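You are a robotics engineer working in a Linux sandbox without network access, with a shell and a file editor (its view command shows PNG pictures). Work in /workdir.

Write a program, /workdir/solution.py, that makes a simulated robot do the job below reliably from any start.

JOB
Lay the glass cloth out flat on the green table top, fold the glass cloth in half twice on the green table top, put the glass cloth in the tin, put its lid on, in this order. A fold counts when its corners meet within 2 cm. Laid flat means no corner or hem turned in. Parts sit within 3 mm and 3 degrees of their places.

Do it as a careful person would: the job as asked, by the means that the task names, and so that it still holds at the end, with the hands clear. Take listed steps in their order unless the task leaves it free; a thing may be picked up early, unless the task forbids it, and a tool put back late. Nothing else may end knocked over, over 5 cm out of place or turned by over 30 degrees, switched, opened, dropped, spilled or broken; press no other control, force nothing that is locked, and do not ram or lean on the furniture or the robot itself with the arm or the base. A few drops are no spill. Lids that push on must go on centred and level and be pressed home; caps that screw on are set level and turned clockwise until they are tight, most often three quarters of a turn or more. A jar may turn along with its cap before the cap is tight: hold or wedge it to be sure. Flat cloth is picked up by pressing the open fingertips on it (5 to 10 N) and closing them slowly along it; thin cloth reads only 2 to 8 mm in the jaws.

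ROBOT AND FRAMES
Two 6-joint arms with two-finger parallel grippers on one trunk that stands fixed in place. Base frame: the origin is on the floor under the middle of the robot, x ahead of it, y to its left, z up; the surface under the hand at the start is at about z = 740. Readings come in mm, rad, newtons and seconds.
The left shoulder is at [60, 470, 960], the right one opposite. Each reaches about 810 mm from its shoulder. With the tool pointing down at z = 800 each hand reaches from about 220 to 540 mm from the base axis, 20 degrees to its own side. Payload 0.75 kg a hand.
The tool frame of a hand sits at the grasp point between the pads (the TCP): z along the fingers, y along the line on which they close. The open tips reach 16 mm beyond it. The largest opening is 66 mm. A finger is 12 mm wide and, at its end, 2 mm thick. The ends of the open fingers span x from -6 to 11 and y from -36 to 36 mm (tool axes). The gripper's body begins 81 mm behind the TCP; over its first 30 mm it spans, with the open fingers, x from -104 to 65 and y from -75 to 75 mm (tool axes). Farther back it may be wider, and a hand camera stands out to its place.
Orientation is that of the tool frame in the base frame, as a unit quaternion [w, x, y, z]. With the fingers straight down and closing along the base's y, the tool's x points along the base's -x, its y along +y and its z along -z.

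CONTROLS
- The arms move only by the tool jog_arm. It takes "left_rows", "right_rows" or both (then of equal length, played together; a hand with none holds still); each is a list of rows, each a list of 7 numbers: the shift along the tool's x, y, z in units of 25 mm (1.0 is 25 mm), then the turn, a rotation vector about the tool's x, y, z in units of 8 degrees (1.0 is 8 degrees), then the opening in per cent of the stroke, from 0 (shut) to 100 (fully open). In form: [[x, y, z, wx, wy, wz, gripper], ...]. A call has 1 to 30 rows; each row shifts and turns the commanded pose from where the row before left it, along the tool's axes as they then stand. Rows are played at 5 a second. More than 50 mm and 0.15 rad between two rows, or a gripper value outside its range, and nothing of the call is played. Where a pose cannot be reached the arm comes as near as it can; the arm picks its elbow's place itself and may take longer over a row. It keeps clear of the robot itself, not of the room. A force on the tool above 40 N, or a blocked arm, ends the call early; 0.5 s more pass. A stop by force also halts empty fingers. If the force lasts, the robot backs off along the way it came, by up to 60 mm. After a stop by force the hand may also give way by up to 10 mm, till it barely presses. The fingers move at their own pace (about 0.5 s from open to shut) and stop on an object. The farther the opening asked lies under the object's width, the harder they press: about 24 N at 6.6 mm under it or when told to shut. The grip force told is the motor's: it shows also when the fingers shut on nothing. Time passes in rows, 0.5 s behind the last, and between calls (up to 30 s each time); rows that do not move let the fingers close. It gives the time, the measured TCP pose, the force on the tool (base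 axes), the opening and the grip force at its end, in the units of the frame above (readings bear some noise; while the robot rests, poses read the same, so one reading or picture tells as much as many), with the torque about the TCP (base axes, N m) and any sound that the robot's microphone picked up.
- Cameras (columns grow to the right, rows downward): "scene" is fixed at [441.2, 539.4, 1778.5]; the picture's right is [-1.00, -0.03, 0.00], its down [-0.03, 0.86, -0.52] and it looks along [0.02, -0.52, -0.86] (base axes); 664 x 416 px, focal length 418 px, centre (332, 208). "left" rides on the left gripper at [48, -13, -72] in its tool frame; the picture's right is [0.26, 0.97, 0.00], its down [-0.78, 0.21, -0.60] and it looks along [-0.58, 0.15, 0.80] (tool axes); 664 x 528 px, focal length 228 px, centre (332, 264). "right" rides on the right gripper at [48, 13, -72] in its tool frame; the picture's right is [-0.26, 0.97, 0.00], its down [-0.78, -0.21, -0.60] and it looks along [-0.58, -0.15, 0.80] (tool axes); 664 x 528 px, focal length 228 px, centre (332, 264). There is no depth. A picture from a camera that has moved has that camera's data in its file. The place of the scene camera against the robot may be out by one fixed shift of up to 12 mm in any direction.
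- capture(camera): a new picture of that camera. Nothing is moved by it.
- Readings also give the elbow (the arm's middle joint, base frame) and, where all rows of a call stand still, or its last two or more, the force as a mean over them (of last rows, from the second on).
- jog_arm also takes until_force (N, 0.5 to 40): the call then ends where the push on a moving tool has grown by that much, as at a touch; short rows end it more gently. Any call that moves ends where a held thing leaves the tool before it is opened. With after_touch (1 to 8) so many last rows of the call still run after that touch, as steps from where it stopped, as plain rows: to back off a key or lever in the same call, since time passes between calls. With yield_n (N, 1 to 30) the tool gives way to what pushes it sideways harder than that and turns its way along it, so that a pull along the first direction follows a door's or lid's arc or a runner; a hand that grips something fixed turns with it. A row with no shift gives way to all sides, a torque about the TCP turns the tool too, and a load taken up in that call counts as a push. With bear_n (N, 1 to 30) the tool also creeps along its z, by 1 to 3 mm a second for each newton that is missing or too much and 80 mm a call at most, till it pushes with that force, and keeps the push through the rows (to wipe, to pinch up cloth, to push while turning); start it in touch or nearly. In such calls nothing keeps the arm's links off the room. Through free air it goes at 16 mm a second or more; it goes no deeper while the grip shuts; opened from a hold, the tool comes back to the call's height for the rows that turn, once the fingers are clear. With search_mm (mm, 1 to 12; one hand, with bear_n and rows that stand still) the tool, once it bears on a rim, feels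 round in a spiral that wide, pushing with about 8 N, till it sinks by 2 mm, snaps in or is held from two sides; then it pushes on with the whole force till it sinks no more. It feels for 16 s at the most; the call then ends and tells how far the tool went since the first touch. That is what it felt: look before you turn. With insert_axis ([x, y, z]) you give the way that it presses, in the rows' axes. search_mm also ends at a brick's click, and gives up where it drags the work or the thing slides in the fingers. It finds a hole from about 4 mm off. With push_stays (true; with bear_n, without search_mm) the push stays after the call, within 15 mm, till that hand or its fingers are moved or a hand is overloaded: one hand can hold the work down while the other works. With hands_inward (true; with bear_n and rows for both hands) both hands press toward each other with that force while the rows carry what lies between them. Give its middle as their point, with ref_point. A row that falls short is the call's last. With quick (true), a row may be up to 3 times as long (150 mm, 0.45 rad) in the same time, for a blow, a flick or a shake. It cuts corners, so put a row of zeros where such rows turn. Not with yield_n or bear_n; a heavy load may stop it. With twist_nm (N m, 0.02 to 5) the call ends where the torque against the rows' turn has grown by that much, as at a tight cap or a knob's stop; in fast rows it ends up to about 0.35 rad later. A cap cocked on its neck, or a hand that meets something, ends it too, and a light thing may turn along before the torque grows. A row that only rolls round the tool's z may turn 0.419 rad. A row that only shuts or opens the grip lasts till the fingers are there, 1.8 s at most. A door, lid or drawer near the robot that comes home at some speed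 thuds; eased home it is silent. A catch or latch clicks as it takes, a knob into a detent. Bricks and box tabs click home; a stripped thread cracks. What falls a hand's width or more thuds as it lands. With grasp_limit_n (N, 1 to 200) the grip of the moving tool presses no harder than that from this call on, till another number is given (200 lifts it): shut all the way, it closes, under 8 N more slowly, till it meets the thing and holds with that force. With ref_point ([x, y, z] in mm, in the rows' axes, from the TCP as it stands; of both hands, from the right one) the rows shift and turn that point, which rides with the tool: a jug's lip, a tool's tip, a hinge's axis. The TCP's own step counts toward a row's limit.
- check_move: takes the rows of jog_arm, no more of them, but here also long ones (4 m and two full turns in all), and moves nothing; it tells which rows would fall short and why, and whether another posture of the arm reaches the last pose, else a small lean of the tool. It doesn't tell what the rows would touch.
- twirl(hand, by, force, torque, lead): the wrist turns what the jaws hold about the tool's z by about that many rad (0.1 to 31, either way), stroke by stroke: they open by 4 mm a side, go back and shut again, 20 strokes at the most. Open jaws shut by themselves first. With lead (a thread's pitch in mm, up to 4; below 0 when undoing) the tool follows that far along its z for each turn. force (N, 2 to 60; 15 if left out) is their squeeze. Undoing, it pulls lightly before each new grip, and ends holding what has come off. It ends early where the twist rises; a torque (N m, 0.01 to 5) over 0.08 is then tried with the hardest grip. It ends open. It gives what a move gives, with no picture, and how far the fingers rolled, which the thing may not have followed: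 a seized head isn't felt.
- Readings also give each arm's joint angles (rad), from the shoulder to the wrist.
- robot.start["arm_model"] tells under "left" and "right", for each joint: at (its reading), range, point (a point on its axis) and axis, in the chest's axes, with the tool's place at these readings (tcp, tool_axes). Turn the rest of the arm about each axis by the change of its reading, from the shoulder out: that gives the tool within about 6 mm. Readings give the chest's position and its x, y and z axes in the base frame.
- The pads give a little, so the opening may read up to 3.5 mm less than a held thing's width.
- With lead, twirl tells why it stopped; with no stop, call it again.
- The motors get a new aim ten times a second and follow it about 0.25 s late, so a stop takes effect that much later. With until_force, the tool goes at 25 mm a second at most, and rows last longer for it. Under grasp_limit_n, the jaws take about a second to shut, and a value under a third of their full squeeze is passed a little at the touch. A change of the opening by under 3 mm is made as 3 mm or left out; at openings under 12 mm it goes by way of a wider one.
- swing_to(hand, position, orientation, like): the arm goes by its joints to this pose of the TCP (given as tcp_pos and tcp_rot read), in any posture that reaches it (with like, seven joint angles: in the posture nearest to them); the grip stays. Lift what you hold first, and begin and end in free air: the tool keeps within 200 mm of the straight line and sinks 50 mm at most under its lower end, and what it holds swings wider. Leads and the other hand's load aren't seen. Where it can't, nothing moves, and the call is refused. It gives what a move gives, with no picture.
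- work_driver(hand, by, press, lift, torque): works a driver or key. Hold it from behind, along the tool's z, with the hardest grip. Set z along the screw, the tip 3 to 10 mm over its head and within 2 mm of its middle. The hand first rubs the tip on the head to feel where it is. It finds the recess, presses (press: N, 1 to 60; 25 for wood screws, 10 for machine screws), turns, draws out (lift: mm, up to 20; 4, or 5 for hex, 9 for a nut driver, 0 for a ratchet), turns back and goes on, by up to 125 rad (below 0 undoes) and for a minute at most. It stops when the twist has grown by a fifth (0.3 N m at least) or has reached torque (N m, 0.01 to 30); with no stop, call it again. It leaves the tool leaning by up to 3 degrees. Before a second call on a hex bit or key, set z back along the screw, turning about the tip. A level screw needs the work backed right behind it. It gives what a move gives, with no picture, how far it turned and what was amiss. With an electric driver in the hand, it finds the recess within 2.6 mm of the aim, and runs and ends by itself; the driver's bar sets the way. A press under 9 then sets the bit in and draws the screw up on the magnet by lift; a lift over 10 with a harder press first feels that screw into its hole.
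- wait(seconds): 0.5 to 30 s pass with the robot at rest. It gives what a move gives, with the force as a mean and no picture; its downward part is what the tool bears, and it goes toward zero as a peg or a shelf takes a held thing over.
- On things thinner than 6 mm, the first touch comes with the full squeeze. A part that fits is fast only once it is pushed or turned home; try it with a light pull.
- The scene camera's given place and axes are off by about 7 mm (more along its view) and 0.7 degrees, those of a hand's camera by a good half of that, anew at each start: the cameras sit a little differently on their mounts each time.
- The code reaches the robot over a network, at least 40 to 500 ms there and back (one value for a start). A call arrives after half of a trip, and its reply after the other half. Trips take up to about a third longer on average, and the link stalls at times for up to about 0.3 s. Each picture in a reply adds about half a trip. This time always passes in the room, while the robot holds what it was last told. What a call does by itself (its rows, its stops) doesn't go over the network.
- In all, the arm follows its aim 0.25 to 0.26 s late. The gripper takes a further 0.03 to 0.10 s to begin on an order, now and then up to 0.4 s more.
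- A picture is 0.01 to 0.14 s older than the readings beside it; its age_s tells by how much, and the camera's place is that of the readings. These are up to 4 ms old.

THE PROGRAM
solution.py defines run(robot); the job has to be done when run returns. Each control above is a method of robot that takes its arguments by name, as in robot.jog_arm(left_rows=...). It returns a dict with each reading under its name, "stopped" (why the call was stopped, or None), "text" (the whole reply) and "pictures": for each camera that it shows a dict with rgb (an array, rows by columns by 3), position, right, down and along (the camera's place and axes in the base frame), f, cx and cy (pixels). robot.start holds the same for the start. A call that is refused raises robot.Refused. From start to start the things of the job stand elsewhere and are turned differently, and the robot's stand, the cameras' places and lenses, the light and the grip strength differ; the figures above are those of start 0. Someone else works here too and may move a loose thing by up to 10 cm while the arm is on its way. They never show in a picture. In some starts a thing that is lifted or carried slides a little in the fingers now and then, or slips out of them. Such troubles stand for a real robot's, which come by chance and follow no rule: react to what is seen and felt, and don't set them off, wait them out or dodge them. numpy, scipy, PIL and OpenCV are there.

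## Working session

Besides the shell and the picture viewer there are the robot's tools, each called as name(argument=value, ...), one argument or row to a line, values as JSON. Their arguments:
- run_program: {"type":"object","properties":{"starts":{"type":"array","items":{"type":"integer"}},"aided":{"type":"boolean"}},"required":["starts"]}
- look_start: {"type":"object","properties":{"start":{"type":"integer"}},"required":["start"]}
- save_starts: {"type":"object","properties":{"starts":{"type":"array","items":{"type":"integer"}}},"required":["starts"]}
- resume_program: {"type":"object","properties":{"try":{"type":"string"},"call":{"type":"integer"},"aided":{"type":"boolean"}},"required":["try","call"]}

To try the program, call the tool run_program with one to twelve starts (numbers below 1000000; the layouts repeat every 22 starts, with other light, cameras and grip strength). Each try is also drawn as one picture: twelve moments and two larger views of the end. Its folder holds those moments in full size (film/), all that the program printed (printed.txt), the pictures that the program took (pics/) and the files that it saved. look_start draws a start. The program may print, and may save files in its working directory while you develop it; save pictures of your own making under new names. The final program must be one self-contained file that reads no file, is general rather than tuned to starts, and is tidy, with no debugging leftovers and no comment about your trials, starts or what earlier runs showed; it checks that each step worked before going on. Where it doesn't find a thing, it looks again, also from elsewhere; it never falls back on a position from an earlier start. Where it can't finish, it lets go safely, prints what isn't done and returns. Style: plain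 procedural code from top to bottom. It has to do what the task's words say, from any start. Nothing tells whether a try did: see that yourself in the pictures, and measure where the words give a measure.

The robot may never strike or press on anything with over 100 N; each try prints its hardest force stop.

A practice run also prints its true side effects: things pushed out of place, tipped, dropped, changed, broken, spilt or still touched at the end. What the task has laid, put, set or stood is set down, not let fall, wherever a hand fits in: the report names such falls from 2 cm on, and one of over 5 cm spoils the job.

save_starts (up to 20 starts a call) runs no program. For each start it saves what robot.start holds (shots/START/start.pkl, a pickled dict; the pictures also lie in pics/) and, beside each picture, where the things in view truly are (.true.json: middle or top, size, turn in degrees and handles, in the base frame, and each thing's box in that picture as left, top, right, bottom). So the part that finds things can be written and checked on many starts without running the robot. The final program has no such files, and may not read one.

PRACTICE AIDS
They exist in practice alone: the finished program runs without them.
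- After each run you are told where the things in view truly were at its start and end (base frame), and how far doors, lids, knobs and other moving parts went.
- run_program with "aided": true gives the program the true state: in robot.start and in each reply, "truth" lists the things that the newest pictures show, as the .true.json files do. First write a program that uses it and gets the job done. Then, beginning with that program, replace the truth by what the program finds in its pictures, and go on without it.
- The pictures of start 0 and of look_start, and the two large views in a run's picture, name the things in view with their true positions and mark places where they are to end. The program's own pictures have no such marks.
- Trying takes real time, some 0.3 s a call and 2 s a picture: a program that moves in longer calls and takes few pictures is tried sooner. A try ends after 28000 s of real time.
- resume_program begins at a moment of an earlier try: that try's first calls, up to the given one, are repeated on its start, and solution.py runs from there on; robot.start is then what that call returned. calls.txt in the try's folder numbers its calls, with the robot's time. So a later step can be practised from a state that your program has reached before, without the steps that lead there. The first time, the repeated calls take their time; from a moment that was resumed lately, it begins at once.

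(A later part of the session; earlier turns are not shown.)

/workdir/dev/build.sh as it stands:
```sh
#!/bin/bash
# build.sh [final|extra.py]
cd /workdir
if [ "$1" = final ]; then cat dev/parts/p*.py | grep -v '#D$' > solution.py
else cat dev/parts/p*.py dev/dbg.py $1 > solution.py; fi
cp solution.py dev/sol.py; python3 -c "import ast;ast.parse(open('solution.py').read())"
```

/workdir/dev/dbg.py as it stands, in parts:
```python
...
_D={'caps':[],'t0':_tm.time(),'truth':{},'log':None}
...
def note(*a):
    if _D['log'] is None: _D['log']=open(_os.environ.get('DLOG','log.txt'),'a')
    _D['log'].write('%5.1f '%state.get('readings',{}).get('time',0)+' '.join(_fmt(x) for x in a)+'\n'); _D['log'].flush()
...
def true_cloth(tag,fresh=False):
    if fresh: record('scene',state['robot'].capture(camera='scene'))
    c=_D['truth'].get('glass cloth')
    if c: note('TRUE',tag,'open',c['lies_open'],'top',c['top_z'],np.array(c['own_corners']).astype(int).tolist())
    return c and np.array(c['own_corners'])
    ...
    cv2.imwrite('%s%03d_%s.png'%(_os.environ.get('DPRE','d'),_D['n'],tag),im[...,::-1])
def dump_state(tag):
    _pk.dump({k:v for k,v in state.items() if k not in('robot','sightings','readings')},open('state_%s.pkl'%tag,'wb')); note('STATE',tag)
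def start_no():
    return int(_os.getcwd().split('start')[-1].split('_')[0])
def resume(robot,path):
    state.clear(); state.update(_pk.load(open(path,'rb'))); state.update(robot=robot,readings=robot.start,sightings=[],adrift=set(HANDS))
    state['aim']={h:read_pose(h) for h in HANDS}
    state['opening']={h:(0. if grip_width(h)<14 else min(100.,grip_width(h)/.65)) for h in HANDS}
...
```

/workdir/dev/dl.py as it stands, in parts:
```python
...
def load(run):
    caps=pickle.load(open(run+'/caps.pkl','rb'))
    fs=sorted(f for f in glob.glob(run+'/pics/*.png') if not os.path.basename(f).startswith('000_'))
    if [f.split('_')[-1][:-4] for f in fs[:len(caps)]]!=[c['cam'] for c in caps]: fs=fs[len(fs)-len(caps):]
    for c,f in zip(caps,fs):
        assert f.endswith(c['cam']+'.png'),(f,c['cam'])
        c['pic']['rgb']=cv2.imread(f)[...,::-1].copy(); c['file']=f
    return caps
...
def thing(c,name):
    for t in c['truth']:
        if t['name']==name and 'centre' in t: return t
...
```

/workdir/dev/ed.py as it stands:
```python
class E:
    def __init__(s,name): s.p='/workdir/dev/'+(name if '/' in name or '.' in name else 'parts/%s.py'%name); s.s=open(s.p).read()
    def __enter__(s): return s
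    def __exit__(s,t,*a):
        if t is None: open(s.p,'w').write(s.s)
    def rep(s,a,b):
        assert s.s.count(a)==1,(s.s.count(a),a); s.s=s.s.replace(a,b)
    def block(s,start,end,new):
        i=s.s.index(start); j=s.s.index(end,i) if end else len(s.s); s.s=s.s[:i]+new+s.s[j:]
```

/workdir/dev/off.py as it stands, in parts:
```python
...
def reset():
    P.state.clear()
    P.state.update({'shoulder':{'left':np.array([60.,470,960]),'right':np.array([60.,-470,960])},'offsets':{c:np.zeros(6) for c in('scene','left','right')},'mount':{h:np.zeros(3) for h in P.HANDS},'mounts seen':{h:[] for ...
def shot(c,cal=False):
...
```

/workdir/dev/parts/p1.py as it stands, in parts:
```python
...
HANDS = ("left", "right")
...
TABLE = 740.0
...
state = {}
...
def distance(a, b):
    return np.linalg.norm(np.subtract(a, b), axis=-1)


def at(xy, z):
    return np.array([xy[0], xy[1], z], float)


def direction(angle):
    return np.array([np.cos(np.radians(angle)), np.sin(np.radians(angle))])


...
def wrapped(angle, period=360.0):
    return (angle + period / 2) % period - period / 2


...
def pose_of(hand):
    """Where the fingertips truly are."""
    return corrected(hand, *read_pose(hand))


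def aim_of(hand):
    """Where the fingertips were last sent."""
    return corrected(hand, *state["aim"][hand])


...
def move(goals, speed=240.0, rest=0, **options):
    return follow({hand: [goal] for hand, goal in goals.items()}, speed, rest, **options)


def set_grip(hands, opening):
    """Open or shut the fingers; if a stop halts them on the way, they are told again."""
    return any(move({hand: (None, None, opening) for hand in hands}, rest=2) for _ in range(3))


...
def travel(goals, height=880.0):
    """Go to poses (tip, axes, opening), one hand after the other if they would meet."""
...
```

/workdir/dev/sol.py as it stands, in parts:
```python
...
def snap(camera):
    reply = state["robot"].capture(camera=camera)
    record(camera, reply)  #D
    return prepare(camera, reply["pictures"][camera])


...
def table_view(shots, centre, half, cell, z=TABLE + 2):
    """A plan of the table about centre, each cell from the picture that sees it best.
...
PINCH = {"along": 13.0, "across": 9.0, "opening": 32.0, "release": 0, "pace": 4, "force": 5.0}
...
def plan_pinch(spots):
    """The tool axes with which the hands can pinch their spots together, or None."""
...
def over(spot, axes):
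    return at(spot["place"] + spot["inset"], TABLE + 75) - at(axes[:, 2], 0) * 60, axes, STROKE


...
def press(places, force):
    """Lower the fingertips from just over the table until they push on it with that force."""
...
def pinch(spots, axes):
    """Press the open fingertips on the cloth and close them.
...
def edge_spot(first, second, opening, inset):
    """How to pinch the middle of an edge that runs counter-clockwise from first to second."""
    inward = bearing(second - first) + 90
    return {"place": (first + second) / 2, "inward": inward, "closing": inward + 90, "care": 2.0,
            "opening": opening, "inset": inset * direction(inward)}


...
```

View /workdir/view/a.png

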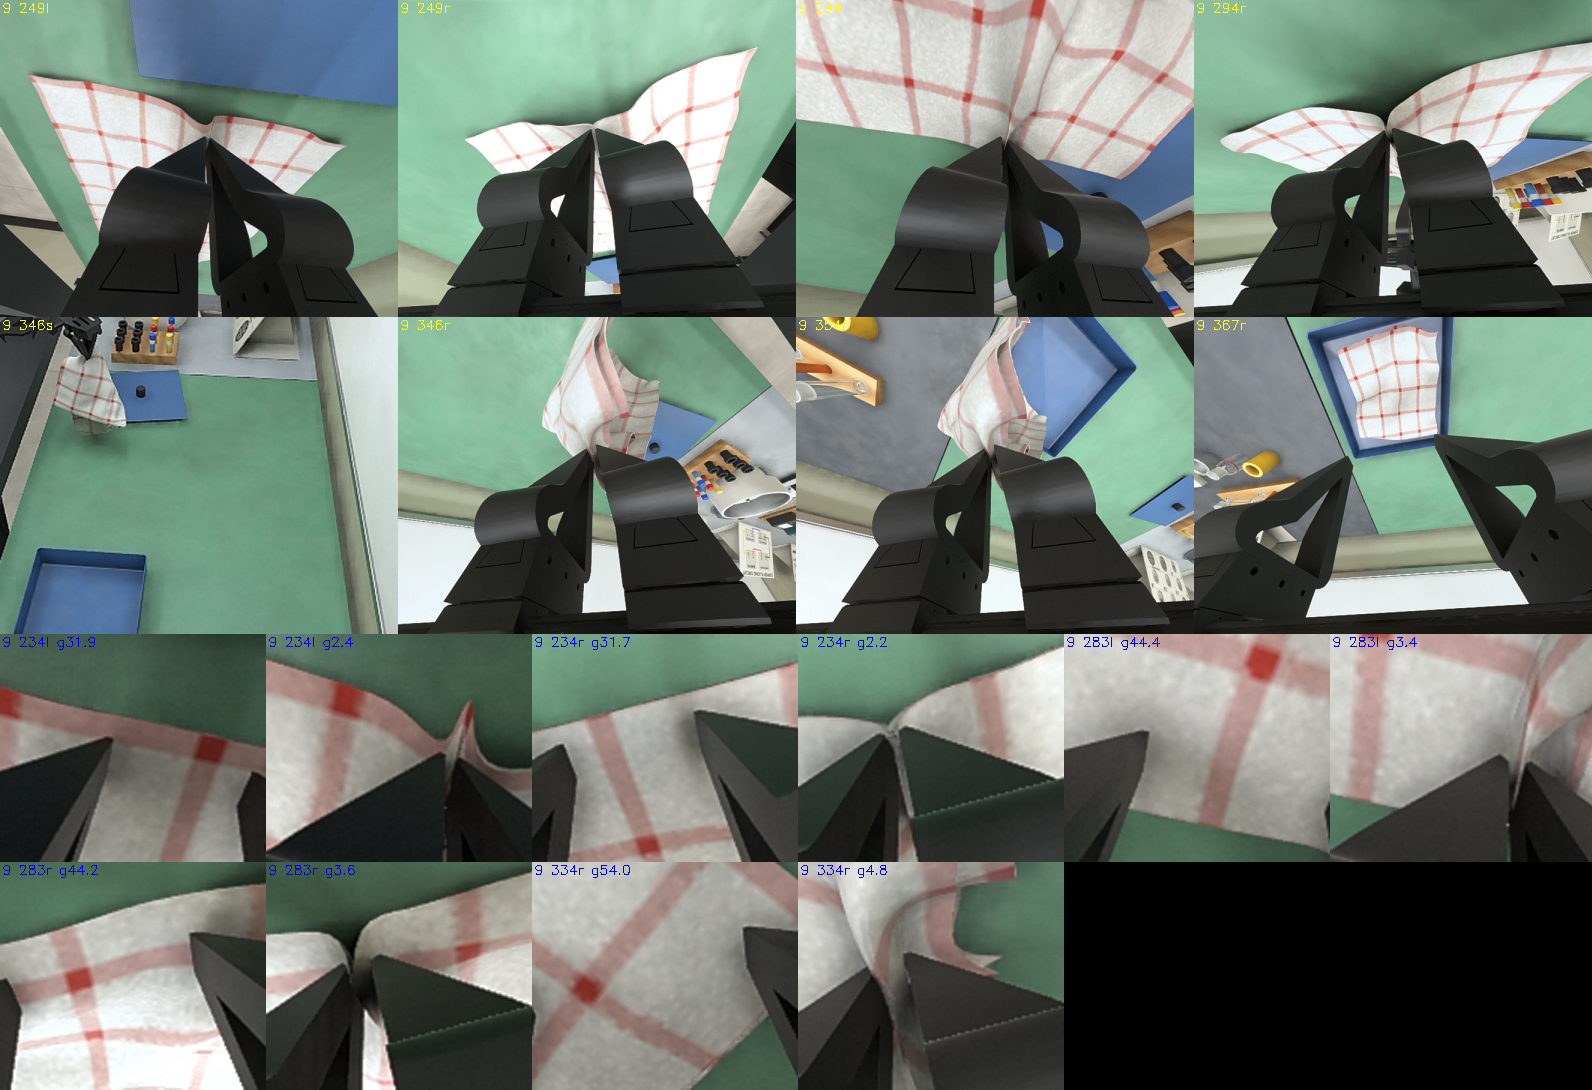

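```bash
cd /workdir; PYTHONPATH=dev python3 - <<'EOF'
from ed import E
with E('dbg.py') as e:
    e.block("def dump_state","def start_no",'''def dump_state(tag):
    d={k:v for k,v in state.items() if k not in('robot','sightings','readings')}
    d['sightings']=[dict(s,views=[({k:v for k,v in sh.items() if k not in('rgb','smooth','green','blue','white')},e) for sh,e in s['views']]) for s in state['sightings']]
    _pk.dump(d,open('state_%s.pkl'%tag,'wb')); note('STATE',tag)
''')
    e.rep("state.update(robot=robot,readings=robot.start,sightings=[],adrift=set(HANDS))","""state.update(robot=robot,readings=robot.start,adrift=set(HANDS))
    if not state.get('sightings'): state['sightings']=[]; globals()['calibrate']=lambda:None""")
EOF
cat > dev/x8.py <<'EOF'

FLAT_TRIES=8; PRESS_PICS=True
def round_hook(attempt,faults): return faults
def trial(off,opening,pace,roll):
    PINCH['pace']=pace
    c=true_cloth('before',True)[:,:2]
    spots={'left':edge_spot(c[3],c[0],opening,12.),'right':edge_spot(c[1],c[2],opening,12.)}
    for s in spots.values(): s['place']=s['place']+[off,0]
    axes=plan_pinch(spots); axes={h:Rotation.from_euler('y',roll,degrees=True).as_matrix()@a for h,a in axes.items()}
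    travel({h:over(spots[h],axes[h]) for h in HANDS},height=865.)
    pinch(spots,axes)
    tips={h:aim_of(h)[0][:2] for h in HANDS}
    move({h:(at(tips[h],TABLE+55),None,None) for h in HANDS},speed=80)
    t=true_cloth('tent',True); [snap(h) for h in HANDS]
    p={h:pose_of(h)[0] for h in HANDS}; d=lambda h,i:np.linalg.norm(t[i]-p[h])
    move({h:(at(tips[h],TABLE+8),None,None) for h in HANDS},speed=80)
    true_cloth('lowered',True)
    press(tips,4.)
    set_grip(HANDS,opening+8)
    move({h:(at(tips[h],TABLE+75),None,None) for h in HANDS},speed=120)
    a=true_cloth('undone',True); [snap(h) for h in HANDS]
    print((off,opening,pace,roll),'far-near L %.0f R %.0f'%(d('left',3)-d('left',0),d('right',2)-d('right',1)),'after L %.0f R %.0f top %.0f'%(np.linalg.norm(a[3]-a[0]),np.linalg.norm(a[2]-a[1]),_D['truth']['glass cloth']['top_z']))
def run(robot):
    resume(robot,'/workdir/runs/013_start9/state_flat.pkl')
    for v in ((3,44.,0,0),(8,44.,0,0),(0,44.,0,2),(-5,44.,0,2)): trial(*v)
EOF
dev/build.sh dev/x8.py
```

```text
(no output)
```

resume_program(
  try="013_start9",
  call=150,
  aided=true,
)

```text
start 9: the program ran to its end; ended at 341 s after 94 calls; force stops 0; side effects: none; picture: runs/023_start9/film.png
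truly, at the start (base frame, mm): glass cloth middle [476.0, -150.0, 759.0], its own corners [[386.0, -132.0, 741.0], [399.0, -252.0, 741.0], [546.0, -132.0, 741.0], [444.0, -41.0, 741.0]], 24% lying open; green table top top [570.0, -135.0, 740.0], turned 90.0 degrees; tin top [410.0, -480.0, 744.0], turned -90.0 degrees; tin lid middle [408.0, 161.0, 757.0], turned -57.0 degrees; tin middle [410.0, -480.0, 765.0], turned -90.0 degrees
truly, at the end (base frame, mm): glass cloth middle [408.0, -76.0, 743.0], its own corners [[247.0, 79.0, 746.0], [300.0, -265.0, 750.0], [555.0, -239.0, 746.0], [515.0, 108.0, 750.0]], 76% lying open; green table top top [570.0, -135.0, 740.0], turned 90.0 degrees; tin top [410.0, -480.0, 744.0], turned -90.0 degrees; tin lid middle [445.0, 239.0, 757.0], turned -80.0 degrees; tin middle [410.0, -480.0, 765.0], turned -90.0 degrees; tube sleeve middle [363.0, 429.0, 775.0], turned -90.0 degrees; tube sleeve middle [411.0, 429.0, 775.0], turned -90.0 degrees; blue sample tube middle [459.0, 429.0, 785.0], turned -90.0 degrees; yellow sample tube middle [507.0, 429.0, 785.0], turned -90.0 degrees; tube sleeve middle [363.0, 475.0, 775.0], turned -90.0 degrees; tube sleeve middle [411.0, 475.0, 775.0], turned -90.0 degrees; centrifuge tube rack middle [435.0, 475.0, 755.0], turned -90.0 degrees; red sample tube middle [459.0, 475.0, 785.0], turned -90.0 degrees; red sample tube middle [507.0, 475.0, 785.0], turned -90.0 degrees; tube sleeve middle [363.0, 521.0, 775.0], turned -90.0 degrees; tube sleeve middle [411.0, 521.0, 775.0], turned -90.0 degrees
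(3, 44.0, 0, 0) far-near L -6 R 7 after L 333 R 317 top 760
(8, 44.0, 0, 0) far-near L -22 R -18 after L 322 R 271 top 765
(0, 44.0, 0, 2) far-near L -3 R 21 after L 279 R 256 top 760
(-5, 44.0, 0, 2) far-near L 9 R -8 after L 270 R 256 top 758
```

```bash
cd /workdir; grep -v '  \.' runs/023_start9/log.txt | cut -c1-130
```

```text
221.7 TRUE before open 1.00 top 751.0 ((246 92 744) (252 -254 751) (606 -254 748) (595 99 750))
230.8 landing left=[-1.40 1.75 4.0] right=[-4.0 -1.11 2.77]
232.8 pressed left=([2.97 0.96 3.8] 14.0) right=([-2.31 1.43 1.67] 16.1)
244.7 TRUE tent open 0.87 top 791.0 ((259 87 744) (277 -259 751) (581 -251 746) (565 102 750))
247.9 TRUE lowered open 0.87 top 768.0 ((261 85 746) (278 -260 750) (581 -256 746) (569 95 750))
250.3 pressed left=([-0.54 -1.66 3.7] 13.2) right=([-0.75 2.24 2.27] 15.1)
253.7 TRUE undone open 0.92 top 760.0 ((249 82 747) (268 -258 751) (585 -260 745) (582 94 750))
253.7 TRUE before open 0.92 top 760.0 ((249 82 747) (268 -258 751) (585 -260 745) (582 94 750))
261.3 landing left=[-0.93 2.17 4.0] right=[-2.00 -0.19 4.2]
263.2 pressed left=([3.9 0.57 3.5] 14.5) right=([-0.78 0.15 1.79] 14.8)
274.4 TRUE tent open 0.80 top 794.0 ((260 87 744) (281 -259 751) (557 -259 745) (550 94 750))
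277.3 TRUE lowered open 0.81 top 768.0 ((261 86 745) (284 -260 751) (558 -260 747) (553 93 750))
279.7 pressed left=([-0.90 -1.98 3.6] 12.9) right=([1.47 0.34 3.0] 15.1)
283.2 TRUE undone open 0.84 top 765.0 ((255 87 746) (263 -254 751) (533 -277 745) (577 74 750))
283.2 TRUE before open 0.84 top 765.0 ((255 87 746) (263 -254 751) (533 -277 745) (577 74 750))
290.9 landing left=[-0.06 1.99 4.6] right=[-0.64 0.08 7.7]
292.8 pressed left=([6.0 0.54 3.7] 11.8) right=([2.29 3.0 3.9] 16.7)
300.7 TRUE tent open 0.75 top 794.0 ((269 88 745) (279 -259 750) (526 -267 744) (545 87 750))
303.7 TRUE lowered open 0.75 top 768.0 ((268 88 744) (279 -258 750) (526 -269 743) (546 85 750))
306.1 pressed left=([2.09 -1.39 4.4] 10.9) right=([-0.06 -0.26 3.1] 18.3)
309.7 TRUE undone open 0.77 top 760.0 ((246 74 746) (294 -269 750) (549 -253 743) (524 101 750))
309.7 TRUE before open 0.77 top 760.0 ((246 74 746) (294 -269 750) (549 -253 743) (524 101 750))
317.5 landing left=[-2.29 3.2 6.1] right=[-1.47 -1.32 6.0]
319.4 pressed left=([5.8 -0.07 5.2] 13.4) right=([0.52 1.24 3.6] 16.5)
330.6 TRUE tent open 0.75 top 783.0 ((245 91 745) (276 -255 750) (534 -246 744) (513 106 750))
333.7 TRUE lowered open 0.75 top 763.0 ((248 91 745) (276 -255 750) (534 -246 744) (511 107 750))
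336.2 pressed left=([2.13 0.99 5.1] 13.4) right=([0.26 -0.96 3.2] 14.7)
339.7 TRUE undone open 0.76 top 758.0 ((247 79 746) (300 -265 750) (555 -239 746) (515 108 750))
```

```bash
cd /workdir; cat > /tmp/fl.py <<'EOF'
import sys; sys.path.insert(0,'/workdir/dev')
from off import *
import pickle
out=[]
for run in sys.argv[2:]:
    caps=dl.load(run); reset()
    for i in range(len(caps)-2):
        a,b,c=caps[i:i+3]
        if [x['cam'] for x in (a,b,c)]==['left','right','scene'] and a['read']['time']==c['read']['time'] and a['read']['left_tcp_pos'][2]>940 and a['cal'].get('top') is not None and a['read']['left_grip_width']>60:
            t=dl.thing(c,'glass cloth')
            if not t: continue
            sh=[shot(x,True) for x in (a,b,c)]
            v=P.table_view(sh,np.array(t['centre'][:2]),330,1.5)
            out.append((run.split('/')[-1],a['read']['time'],t,v,dict(tin=P.state['tin'],top=P.state['top'])))
pickle.dump(out,open(sys.argv[1],'wb')); print(len(out))
EOF
python3 /tmp/fl.py /tmp/sv_a.pkl runs/013_start{0,1,2,3,4,5} & python3 /tmp/fl.py /tmp/sv_b.pkl runs/013_start{7,9,13,16,18,20}; wait
cat > /tmp/fl2.py <<'EOF'
import sys; sys.path.insert(0,'/workdir/dev')
from off import *
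def fit(outline):
    (cx,cy),(w,h),ang=cv2.minAreaRect(outline.astype(np.float32)); ang=P.wrapped(ang,90)
    idx=[np.argmax(outline@P.direction(ang+t)) for t in (135,225,315,45)]; lines=[]; bends=[]
    for i,j in zip(idx,idx[1:]+idx[:1]):
        s=np.roll(outline,-i,0)[:(j-i)%len(outline)]; s=s[len(s)//7:-(len(s)//7)]
        if len(s)<20: return None
        m=s.mean(0); n=np.linalg.svd(s-m,full_matrices=False)[2][1]; lines.append(np.r_[n,n@m]); bends.append(np.abs((s-m)@n).max())
    C=np.array([np.linalg.solve([a[:2],b[:2]],[a[2],b[2]]) for a,b in zip(lines[-1:]+lines[:-1],lines)])
    return C,bends
for f in ('/tmp/sv_a.pkl','/tmp/sv_b.pkl'):
  for run,tm,t,v,st in pickle.load(open(f,'rb')):
    if t['lies_open']<.88: continue
    C,bends=fit(v['outline']); oc=np.array(t['own_corners'])
    defi=[-cv2.pointPolygonTest(v['outline'].astype(np.float32),tuple(map(float,c)),True) for c in C]
    k=[np.argmin(P.distance(oc[:,:2],c)) for c in C]
    print('%-4s %3.0f open %.2f top %d area %.2f'%(run[9:],tm,t['lies_open'],t['top_z'],v['area']/346**2),'sides',P.distance(C,np.roll(C,-1,0)).round().astype(int),'bend %2.0f'%max(bends),'def',np.round(defi).astype(int),'true',[(int(P.distance(oc[j,:2],c)),int(oc[j,2]-740)) for j,c in zip(k,C)])
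EOF
python3 /tmp/fl2.py | tr -d ','
```

```text
62
67
0     95 open 0.95 top 758 area 1.00 sides [330 355 363 341] bend  4 def [ 0 17  8  5] true [(18 4) (20 3) (11 9) (6 2)]
0    133 open 0.98 top 754 area 1.03 sides [350 355 362 344] bend  3 def [5 9 7 6] true [(6 1) (11 4) (8 8) (8 1)]
0    171 open 0.98 top 752 area 1.04 sides [347 358 362 347] bend  3 def [2 4 7 6] true [(10 2) (5 1) (11 11) (7 1)]
1    104 open 0.98 top 760 area 1.03 sides [348 353 351 354] bend  4 def [12  6  3  9] true [(13 9) (3 1) (9 1) (15 2)]
1    148 open 0.98 top 752 area 1.03 sides [353 353 350 354] bend  2 def [ 8  5  3 10] true [(9 1) (2 2) (8 4) (15 1)]
1    196 open 0.97 top 756 area 1.01 sides [358 340 346 352] bend  3 def [11  6  3  7] true [(11 1) (2 2) (4 1) (13 2)]
1    239 open 0.99 top 752 area 1.05 sides [354 349 355 360] bend  2 def [ 9  7 -1  3] true [(9 1) (1 1) (6 5) (9 3)]
2    177 open 0.93 top 756 area 0.98 sides [351 355 347 335] bend  6 def [16 10 10 32] true [(29 1) (7 2) (5 7) (66 1)]
2    227 open 0.96 top 754 area 1.02 sides [354 366 354 335] bend  6 def [ 6  4 10 34] true [(15 1) (6 5) (9 8) (63 1)]
2    292 open 0.97 top 754 area 1.02 sides [350 365 360 337] bend  5 def [ 7  5 11 34] true [(16 1) (9 10) (10 8) (65 1)]
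2    359 open 0.94 top 755 area 0.99 sides [334 363 362 335] bend  7 def [14  1 12 37] true [(13 1) (6 14) (13 8) (67 1)]
2    367 open 0.94 top 755 area 0.99 sides [337 365 360 334] bend  7 def [14 11 10 36] true [(12 1) (8 14) (13 8) (67 1)]
3    102 open 0.91 top 757 area 0.96 sides [342 325 353 339] bend  3 def [ 2  8  4 10] true [(23 1) (16 1) (1 7) (7 2)]
3    140 open 0.98 top 755 area 1.03 sides [349 363 352 347] bend  8 def [ 4 18  7  9] true [(18 1) (22 4) (5 10) (6 11)]
3    180 open 0.98 top 754 area 1.03 sides [342 363 354 351] bend  4 def [ 5 10  7  9] true [(19 1) (15 11) (3 10) (6 10)]
3    220 open 0.99 top 752 area 1.04 sides [353 360 344 358] bend  4 def [ 7  7  6 11] true [(9 1) (13 9) (3 7) (7 12)]
3    263 open 0.98 top 753 area 1.03 sides [339 360 357 357] bend  3 def [ 5  7  7 11] true [(3 7) (13 13) (4 7) (8 11)]
3    298 open 0.99 top 761 area 1.03 sides [353 354 345 363] bend  4 def [ 3 10  6  8] true [(7 1) (15 15) (7 21) (5 12)]
4    150 open 0.98 top 755 area 1.04 sides [358 356 352 350] bend  5 def [ 9 12  4  3] true [(14 15) (8 1) (7 6) (6 1)]
4    206 open 0.97 top 755 area 1.03 sides [363 344 343 359] bend  6 def [11 24  9  8] true [(14 9) (41 1) (12 11) (8 3)]
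4    274 open 0.97 top 757 area 1.04 sides [352 347 361 359] bend  3 def [13 25  7  9] true [(16 14) (43 1) (9 10) (9 1)]
4    330 open 0.98 top 752 area 1.04 sides [363 347 351 363] bend  3 def [11 24  9  8] true [(14 12) (41 1) (10 12) (8 1)]
4    380 open 0.96 top 755 area 1.03 sides [364 347 350 351] bend  5 def [12 25 11 12] true [(15 12) (44 1) (9 10) (11 1)]
4    432 open 0.98 top 753 area 1.04 sides [361 353 358 347] bend  4 def [10 25  8 -2] true [(14 13) (42 1) (9 6) (2 1)]
4    500 open 0.98 top 755 area 1.05 sides [353 347 361 363] bend  6 def [ 2 12 31  4] true [(5 5) (16 2) (53 1) (5 8)]
5    103 open 0.94 top 766 area 0.99 sides [333 358 365 335] bend 15 def [ 8 35 16  4] true [(17 -7) (53 26) (16 12) (5 1)]
5    137 open 0.96 top 758 area 1.03 sides [361 361 352 344] bend  7 def [21 12  7 13] true [(41 1) (14 5) (5 9) (16 1)]
5    171 open 0.98 top 757 area 1.04 sides [361 357 351 350] bend  3 def [ 7  9 10 18] true [(10 1) (11 4) (8 1) (22 3)]
5    216 open 0.99 top 753 area 1.06 sides [359 356 360 352] bend  3 def [5 2 9 8] true [(9 9) (2 2) (7 1) (12 2)]
5    262 open 0.98 top 752 area 1.05 sides [361 353 359 347] bend  2 def [8 4 5 6] true [(12 10) (2 3) (3 1) (12 1)]
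7    101 open 0.92 top 765 area 0.98 sides [325 352 357 342] bend  9 def [-2 15  9 10] true [(18 5) (14 4) (9 1) (13 2)]
7    152 open 0.97 top 762 area 1.02 sides [351 353 353 354] bend  8 def [ 4 20  6  5] true [(0 1) (19 1) (7 1) (9 3)]
7    208 open 0.99 top 754 area 1.03 sides [346 356 351 360] bend  6 def [ 6 10  3  5] true [(1 1) (10 4) (3 1) (9 4)]
7    258 open 0.98 top 752 area 1.03 sides [354 343 354 357] bend  3 def [ 9  1  6 10] true [(4 1) (1 6) (8 1) (9 1)]
7    311 open 1.00 top 749 area 1.05 sides [353 354 353 359] bend  2 def [3 4 5 7] true [(0 1) (2 6) (7 1) (9 5)]
7    360 open 0.99 top 750 area 1.04 sides [357 346 353 357] bend  3 def [7 5 7 4] true [(2 1) (4 6) (11 1) (3 10)]
9    118 open 0.88 top 767 area 0.92 sides [331 349 355 312] bend  7 def [ 1 30 15  9] true [(10 6) (33 4) (12 12) (8 1)]
9    168 open 0.97 top 753 area 1.04 sides [355 352 351 355] bend  2 def [ 4 10  3  7] true [(4 1) (13 9) (2 12) (5 9)]
9    220 open 1.00 top 751 area 1.05 sides [352 358 356 355] bend  2 def [4 5 2 7] true [(0 4) (8 11) (1 8) (5 10)]
13    98 open 0.97 top 755 area 1.03 sides [342 353 358 352] bend  3 def [-2  3  6  8] true [(13 1) (6 8) (7 1) (8 1)]
13   142 open 0.97 top 759 area 1.03 sides [355 356 355 348] bend  5 def [13  7  7  5] true [(18 1) (11 10) (10 1) (4 4)]
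16   139 open 0.97 top 754 area 1.01 sides [346 357 356 338] bend  5 def [6 2 3 6] true [(13 1) (6 5) (4 7) (9 2)]
16   455 open 0.99 top 751 area 1.03 sides [347 357 357 348] bend  5 def [4 4 4 6] true [(15 3) (14 10) (4 6) (8 1)]
18   341 open 0.91 top 767 area 0.98 sides [367 354 296 358] bend  9 def [13  4  2 -9] true [(11 3) (6 1) (4 9) (17 1)]
20   182 open 0.89 top 766 area 0.94 sides [341 338 321 358] bend 22 def [11 11 39  6] true [(8 5) (17 7) (79 1) (10 1)]
20   235 open 0.99 top 752 area 1.05 sides [356 351 357 358] bend  2 def [-4  3  9  6] true [(5 4) (2 3) (7 12) (11 1)]
20   301 open 0.97 top 756 area 1.02 sides [341 356 361 342] bend  3 def [-3 10 11  5] true [(12 10) (1 3) (10 12) (11 1)]
20   389 open 0.97 top 756 area 1.02 sides [357 340 350 360] bend  4 def [ 4  7  5 12] true [(6 8) (5 3) (6 14) (17 3)]
20   468 open 0.97 top 755 area 1.04 sides [347 351 361 357] bend  5 def [ 7  4  8 12] true [(8 10) (2 3) (9 14) (17 3)]
20   536 open 0.95 top 756 area 1.01 sides [345 360 351 334] bend 19 def [ 8  8 11  3] true [(9 7) (4 3) (11 14) (12 2)]
20   540 open 0.95 top 756 area 1.01 sides [344 359 352 334] bend 19 def [ 8  7 12  5] true [(10 7) (3 3) (11 14) (11 2)]
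20   544 open 0.95 top 756 area 1.01 sides [344 359 353 333] bend 19 def [ 8  7 12  4] true [(9 7) (3 3) (11 14) (11 2)]
```

```bash
cd /workdir; ls; ls dev dev/parts; wc -l dev/parts/*; cat dev/build.sh
```

```text
cnt
dev
pics
runs
shots
solution.py
start0
view
dev:
build.sh
c1.py
c2.py
c3.py
c4.py
c5.py
c6.py
cp.py
dbg.py
dl.py
e1.py
e2.py
e3.py
e4.py
ed.py
fake.py
lg.sh
lib0.py
m.py
mv.py
off.py
parts
parts_v1
parts_v2
pin.py
pp.py
rel.py
sol.py
summ.py
sv.py
t1.py
t2.py
t3.py
t4.py
v1.py
x1.py
x2.py
x3.py
x4.py
x5.py
x6.py
x7.py
x8.py

dev/parts:
p1.py
p2.py
p3.py
p4.py
p5.py
p6.py
p7.py
p9.py
  401 dev/parts/p1.py
  236 dev/parts/p2.py
   75 dev/parts/p3.py
  147 dev/parts/p4.py
  422 dev/parts/p5.py
   66 dev/parts/p6.py
   71 dev/parts/p7.py
   17 dev/parts/p9.py
 1435 total
#!/bin/bash
# build.sh [final|extra.py]
cd /workdir
if [ "$1" = final ]; then cat dev/parts/p*.py | grep -v '#D$' > solution.py
else cat dev/parts/p*.py dev/dbg.py $1 > solution.py; fi
cp solution.py dev/sol.py; python3 -c "import ast;ast.parse(open('solution.py').read())"
```

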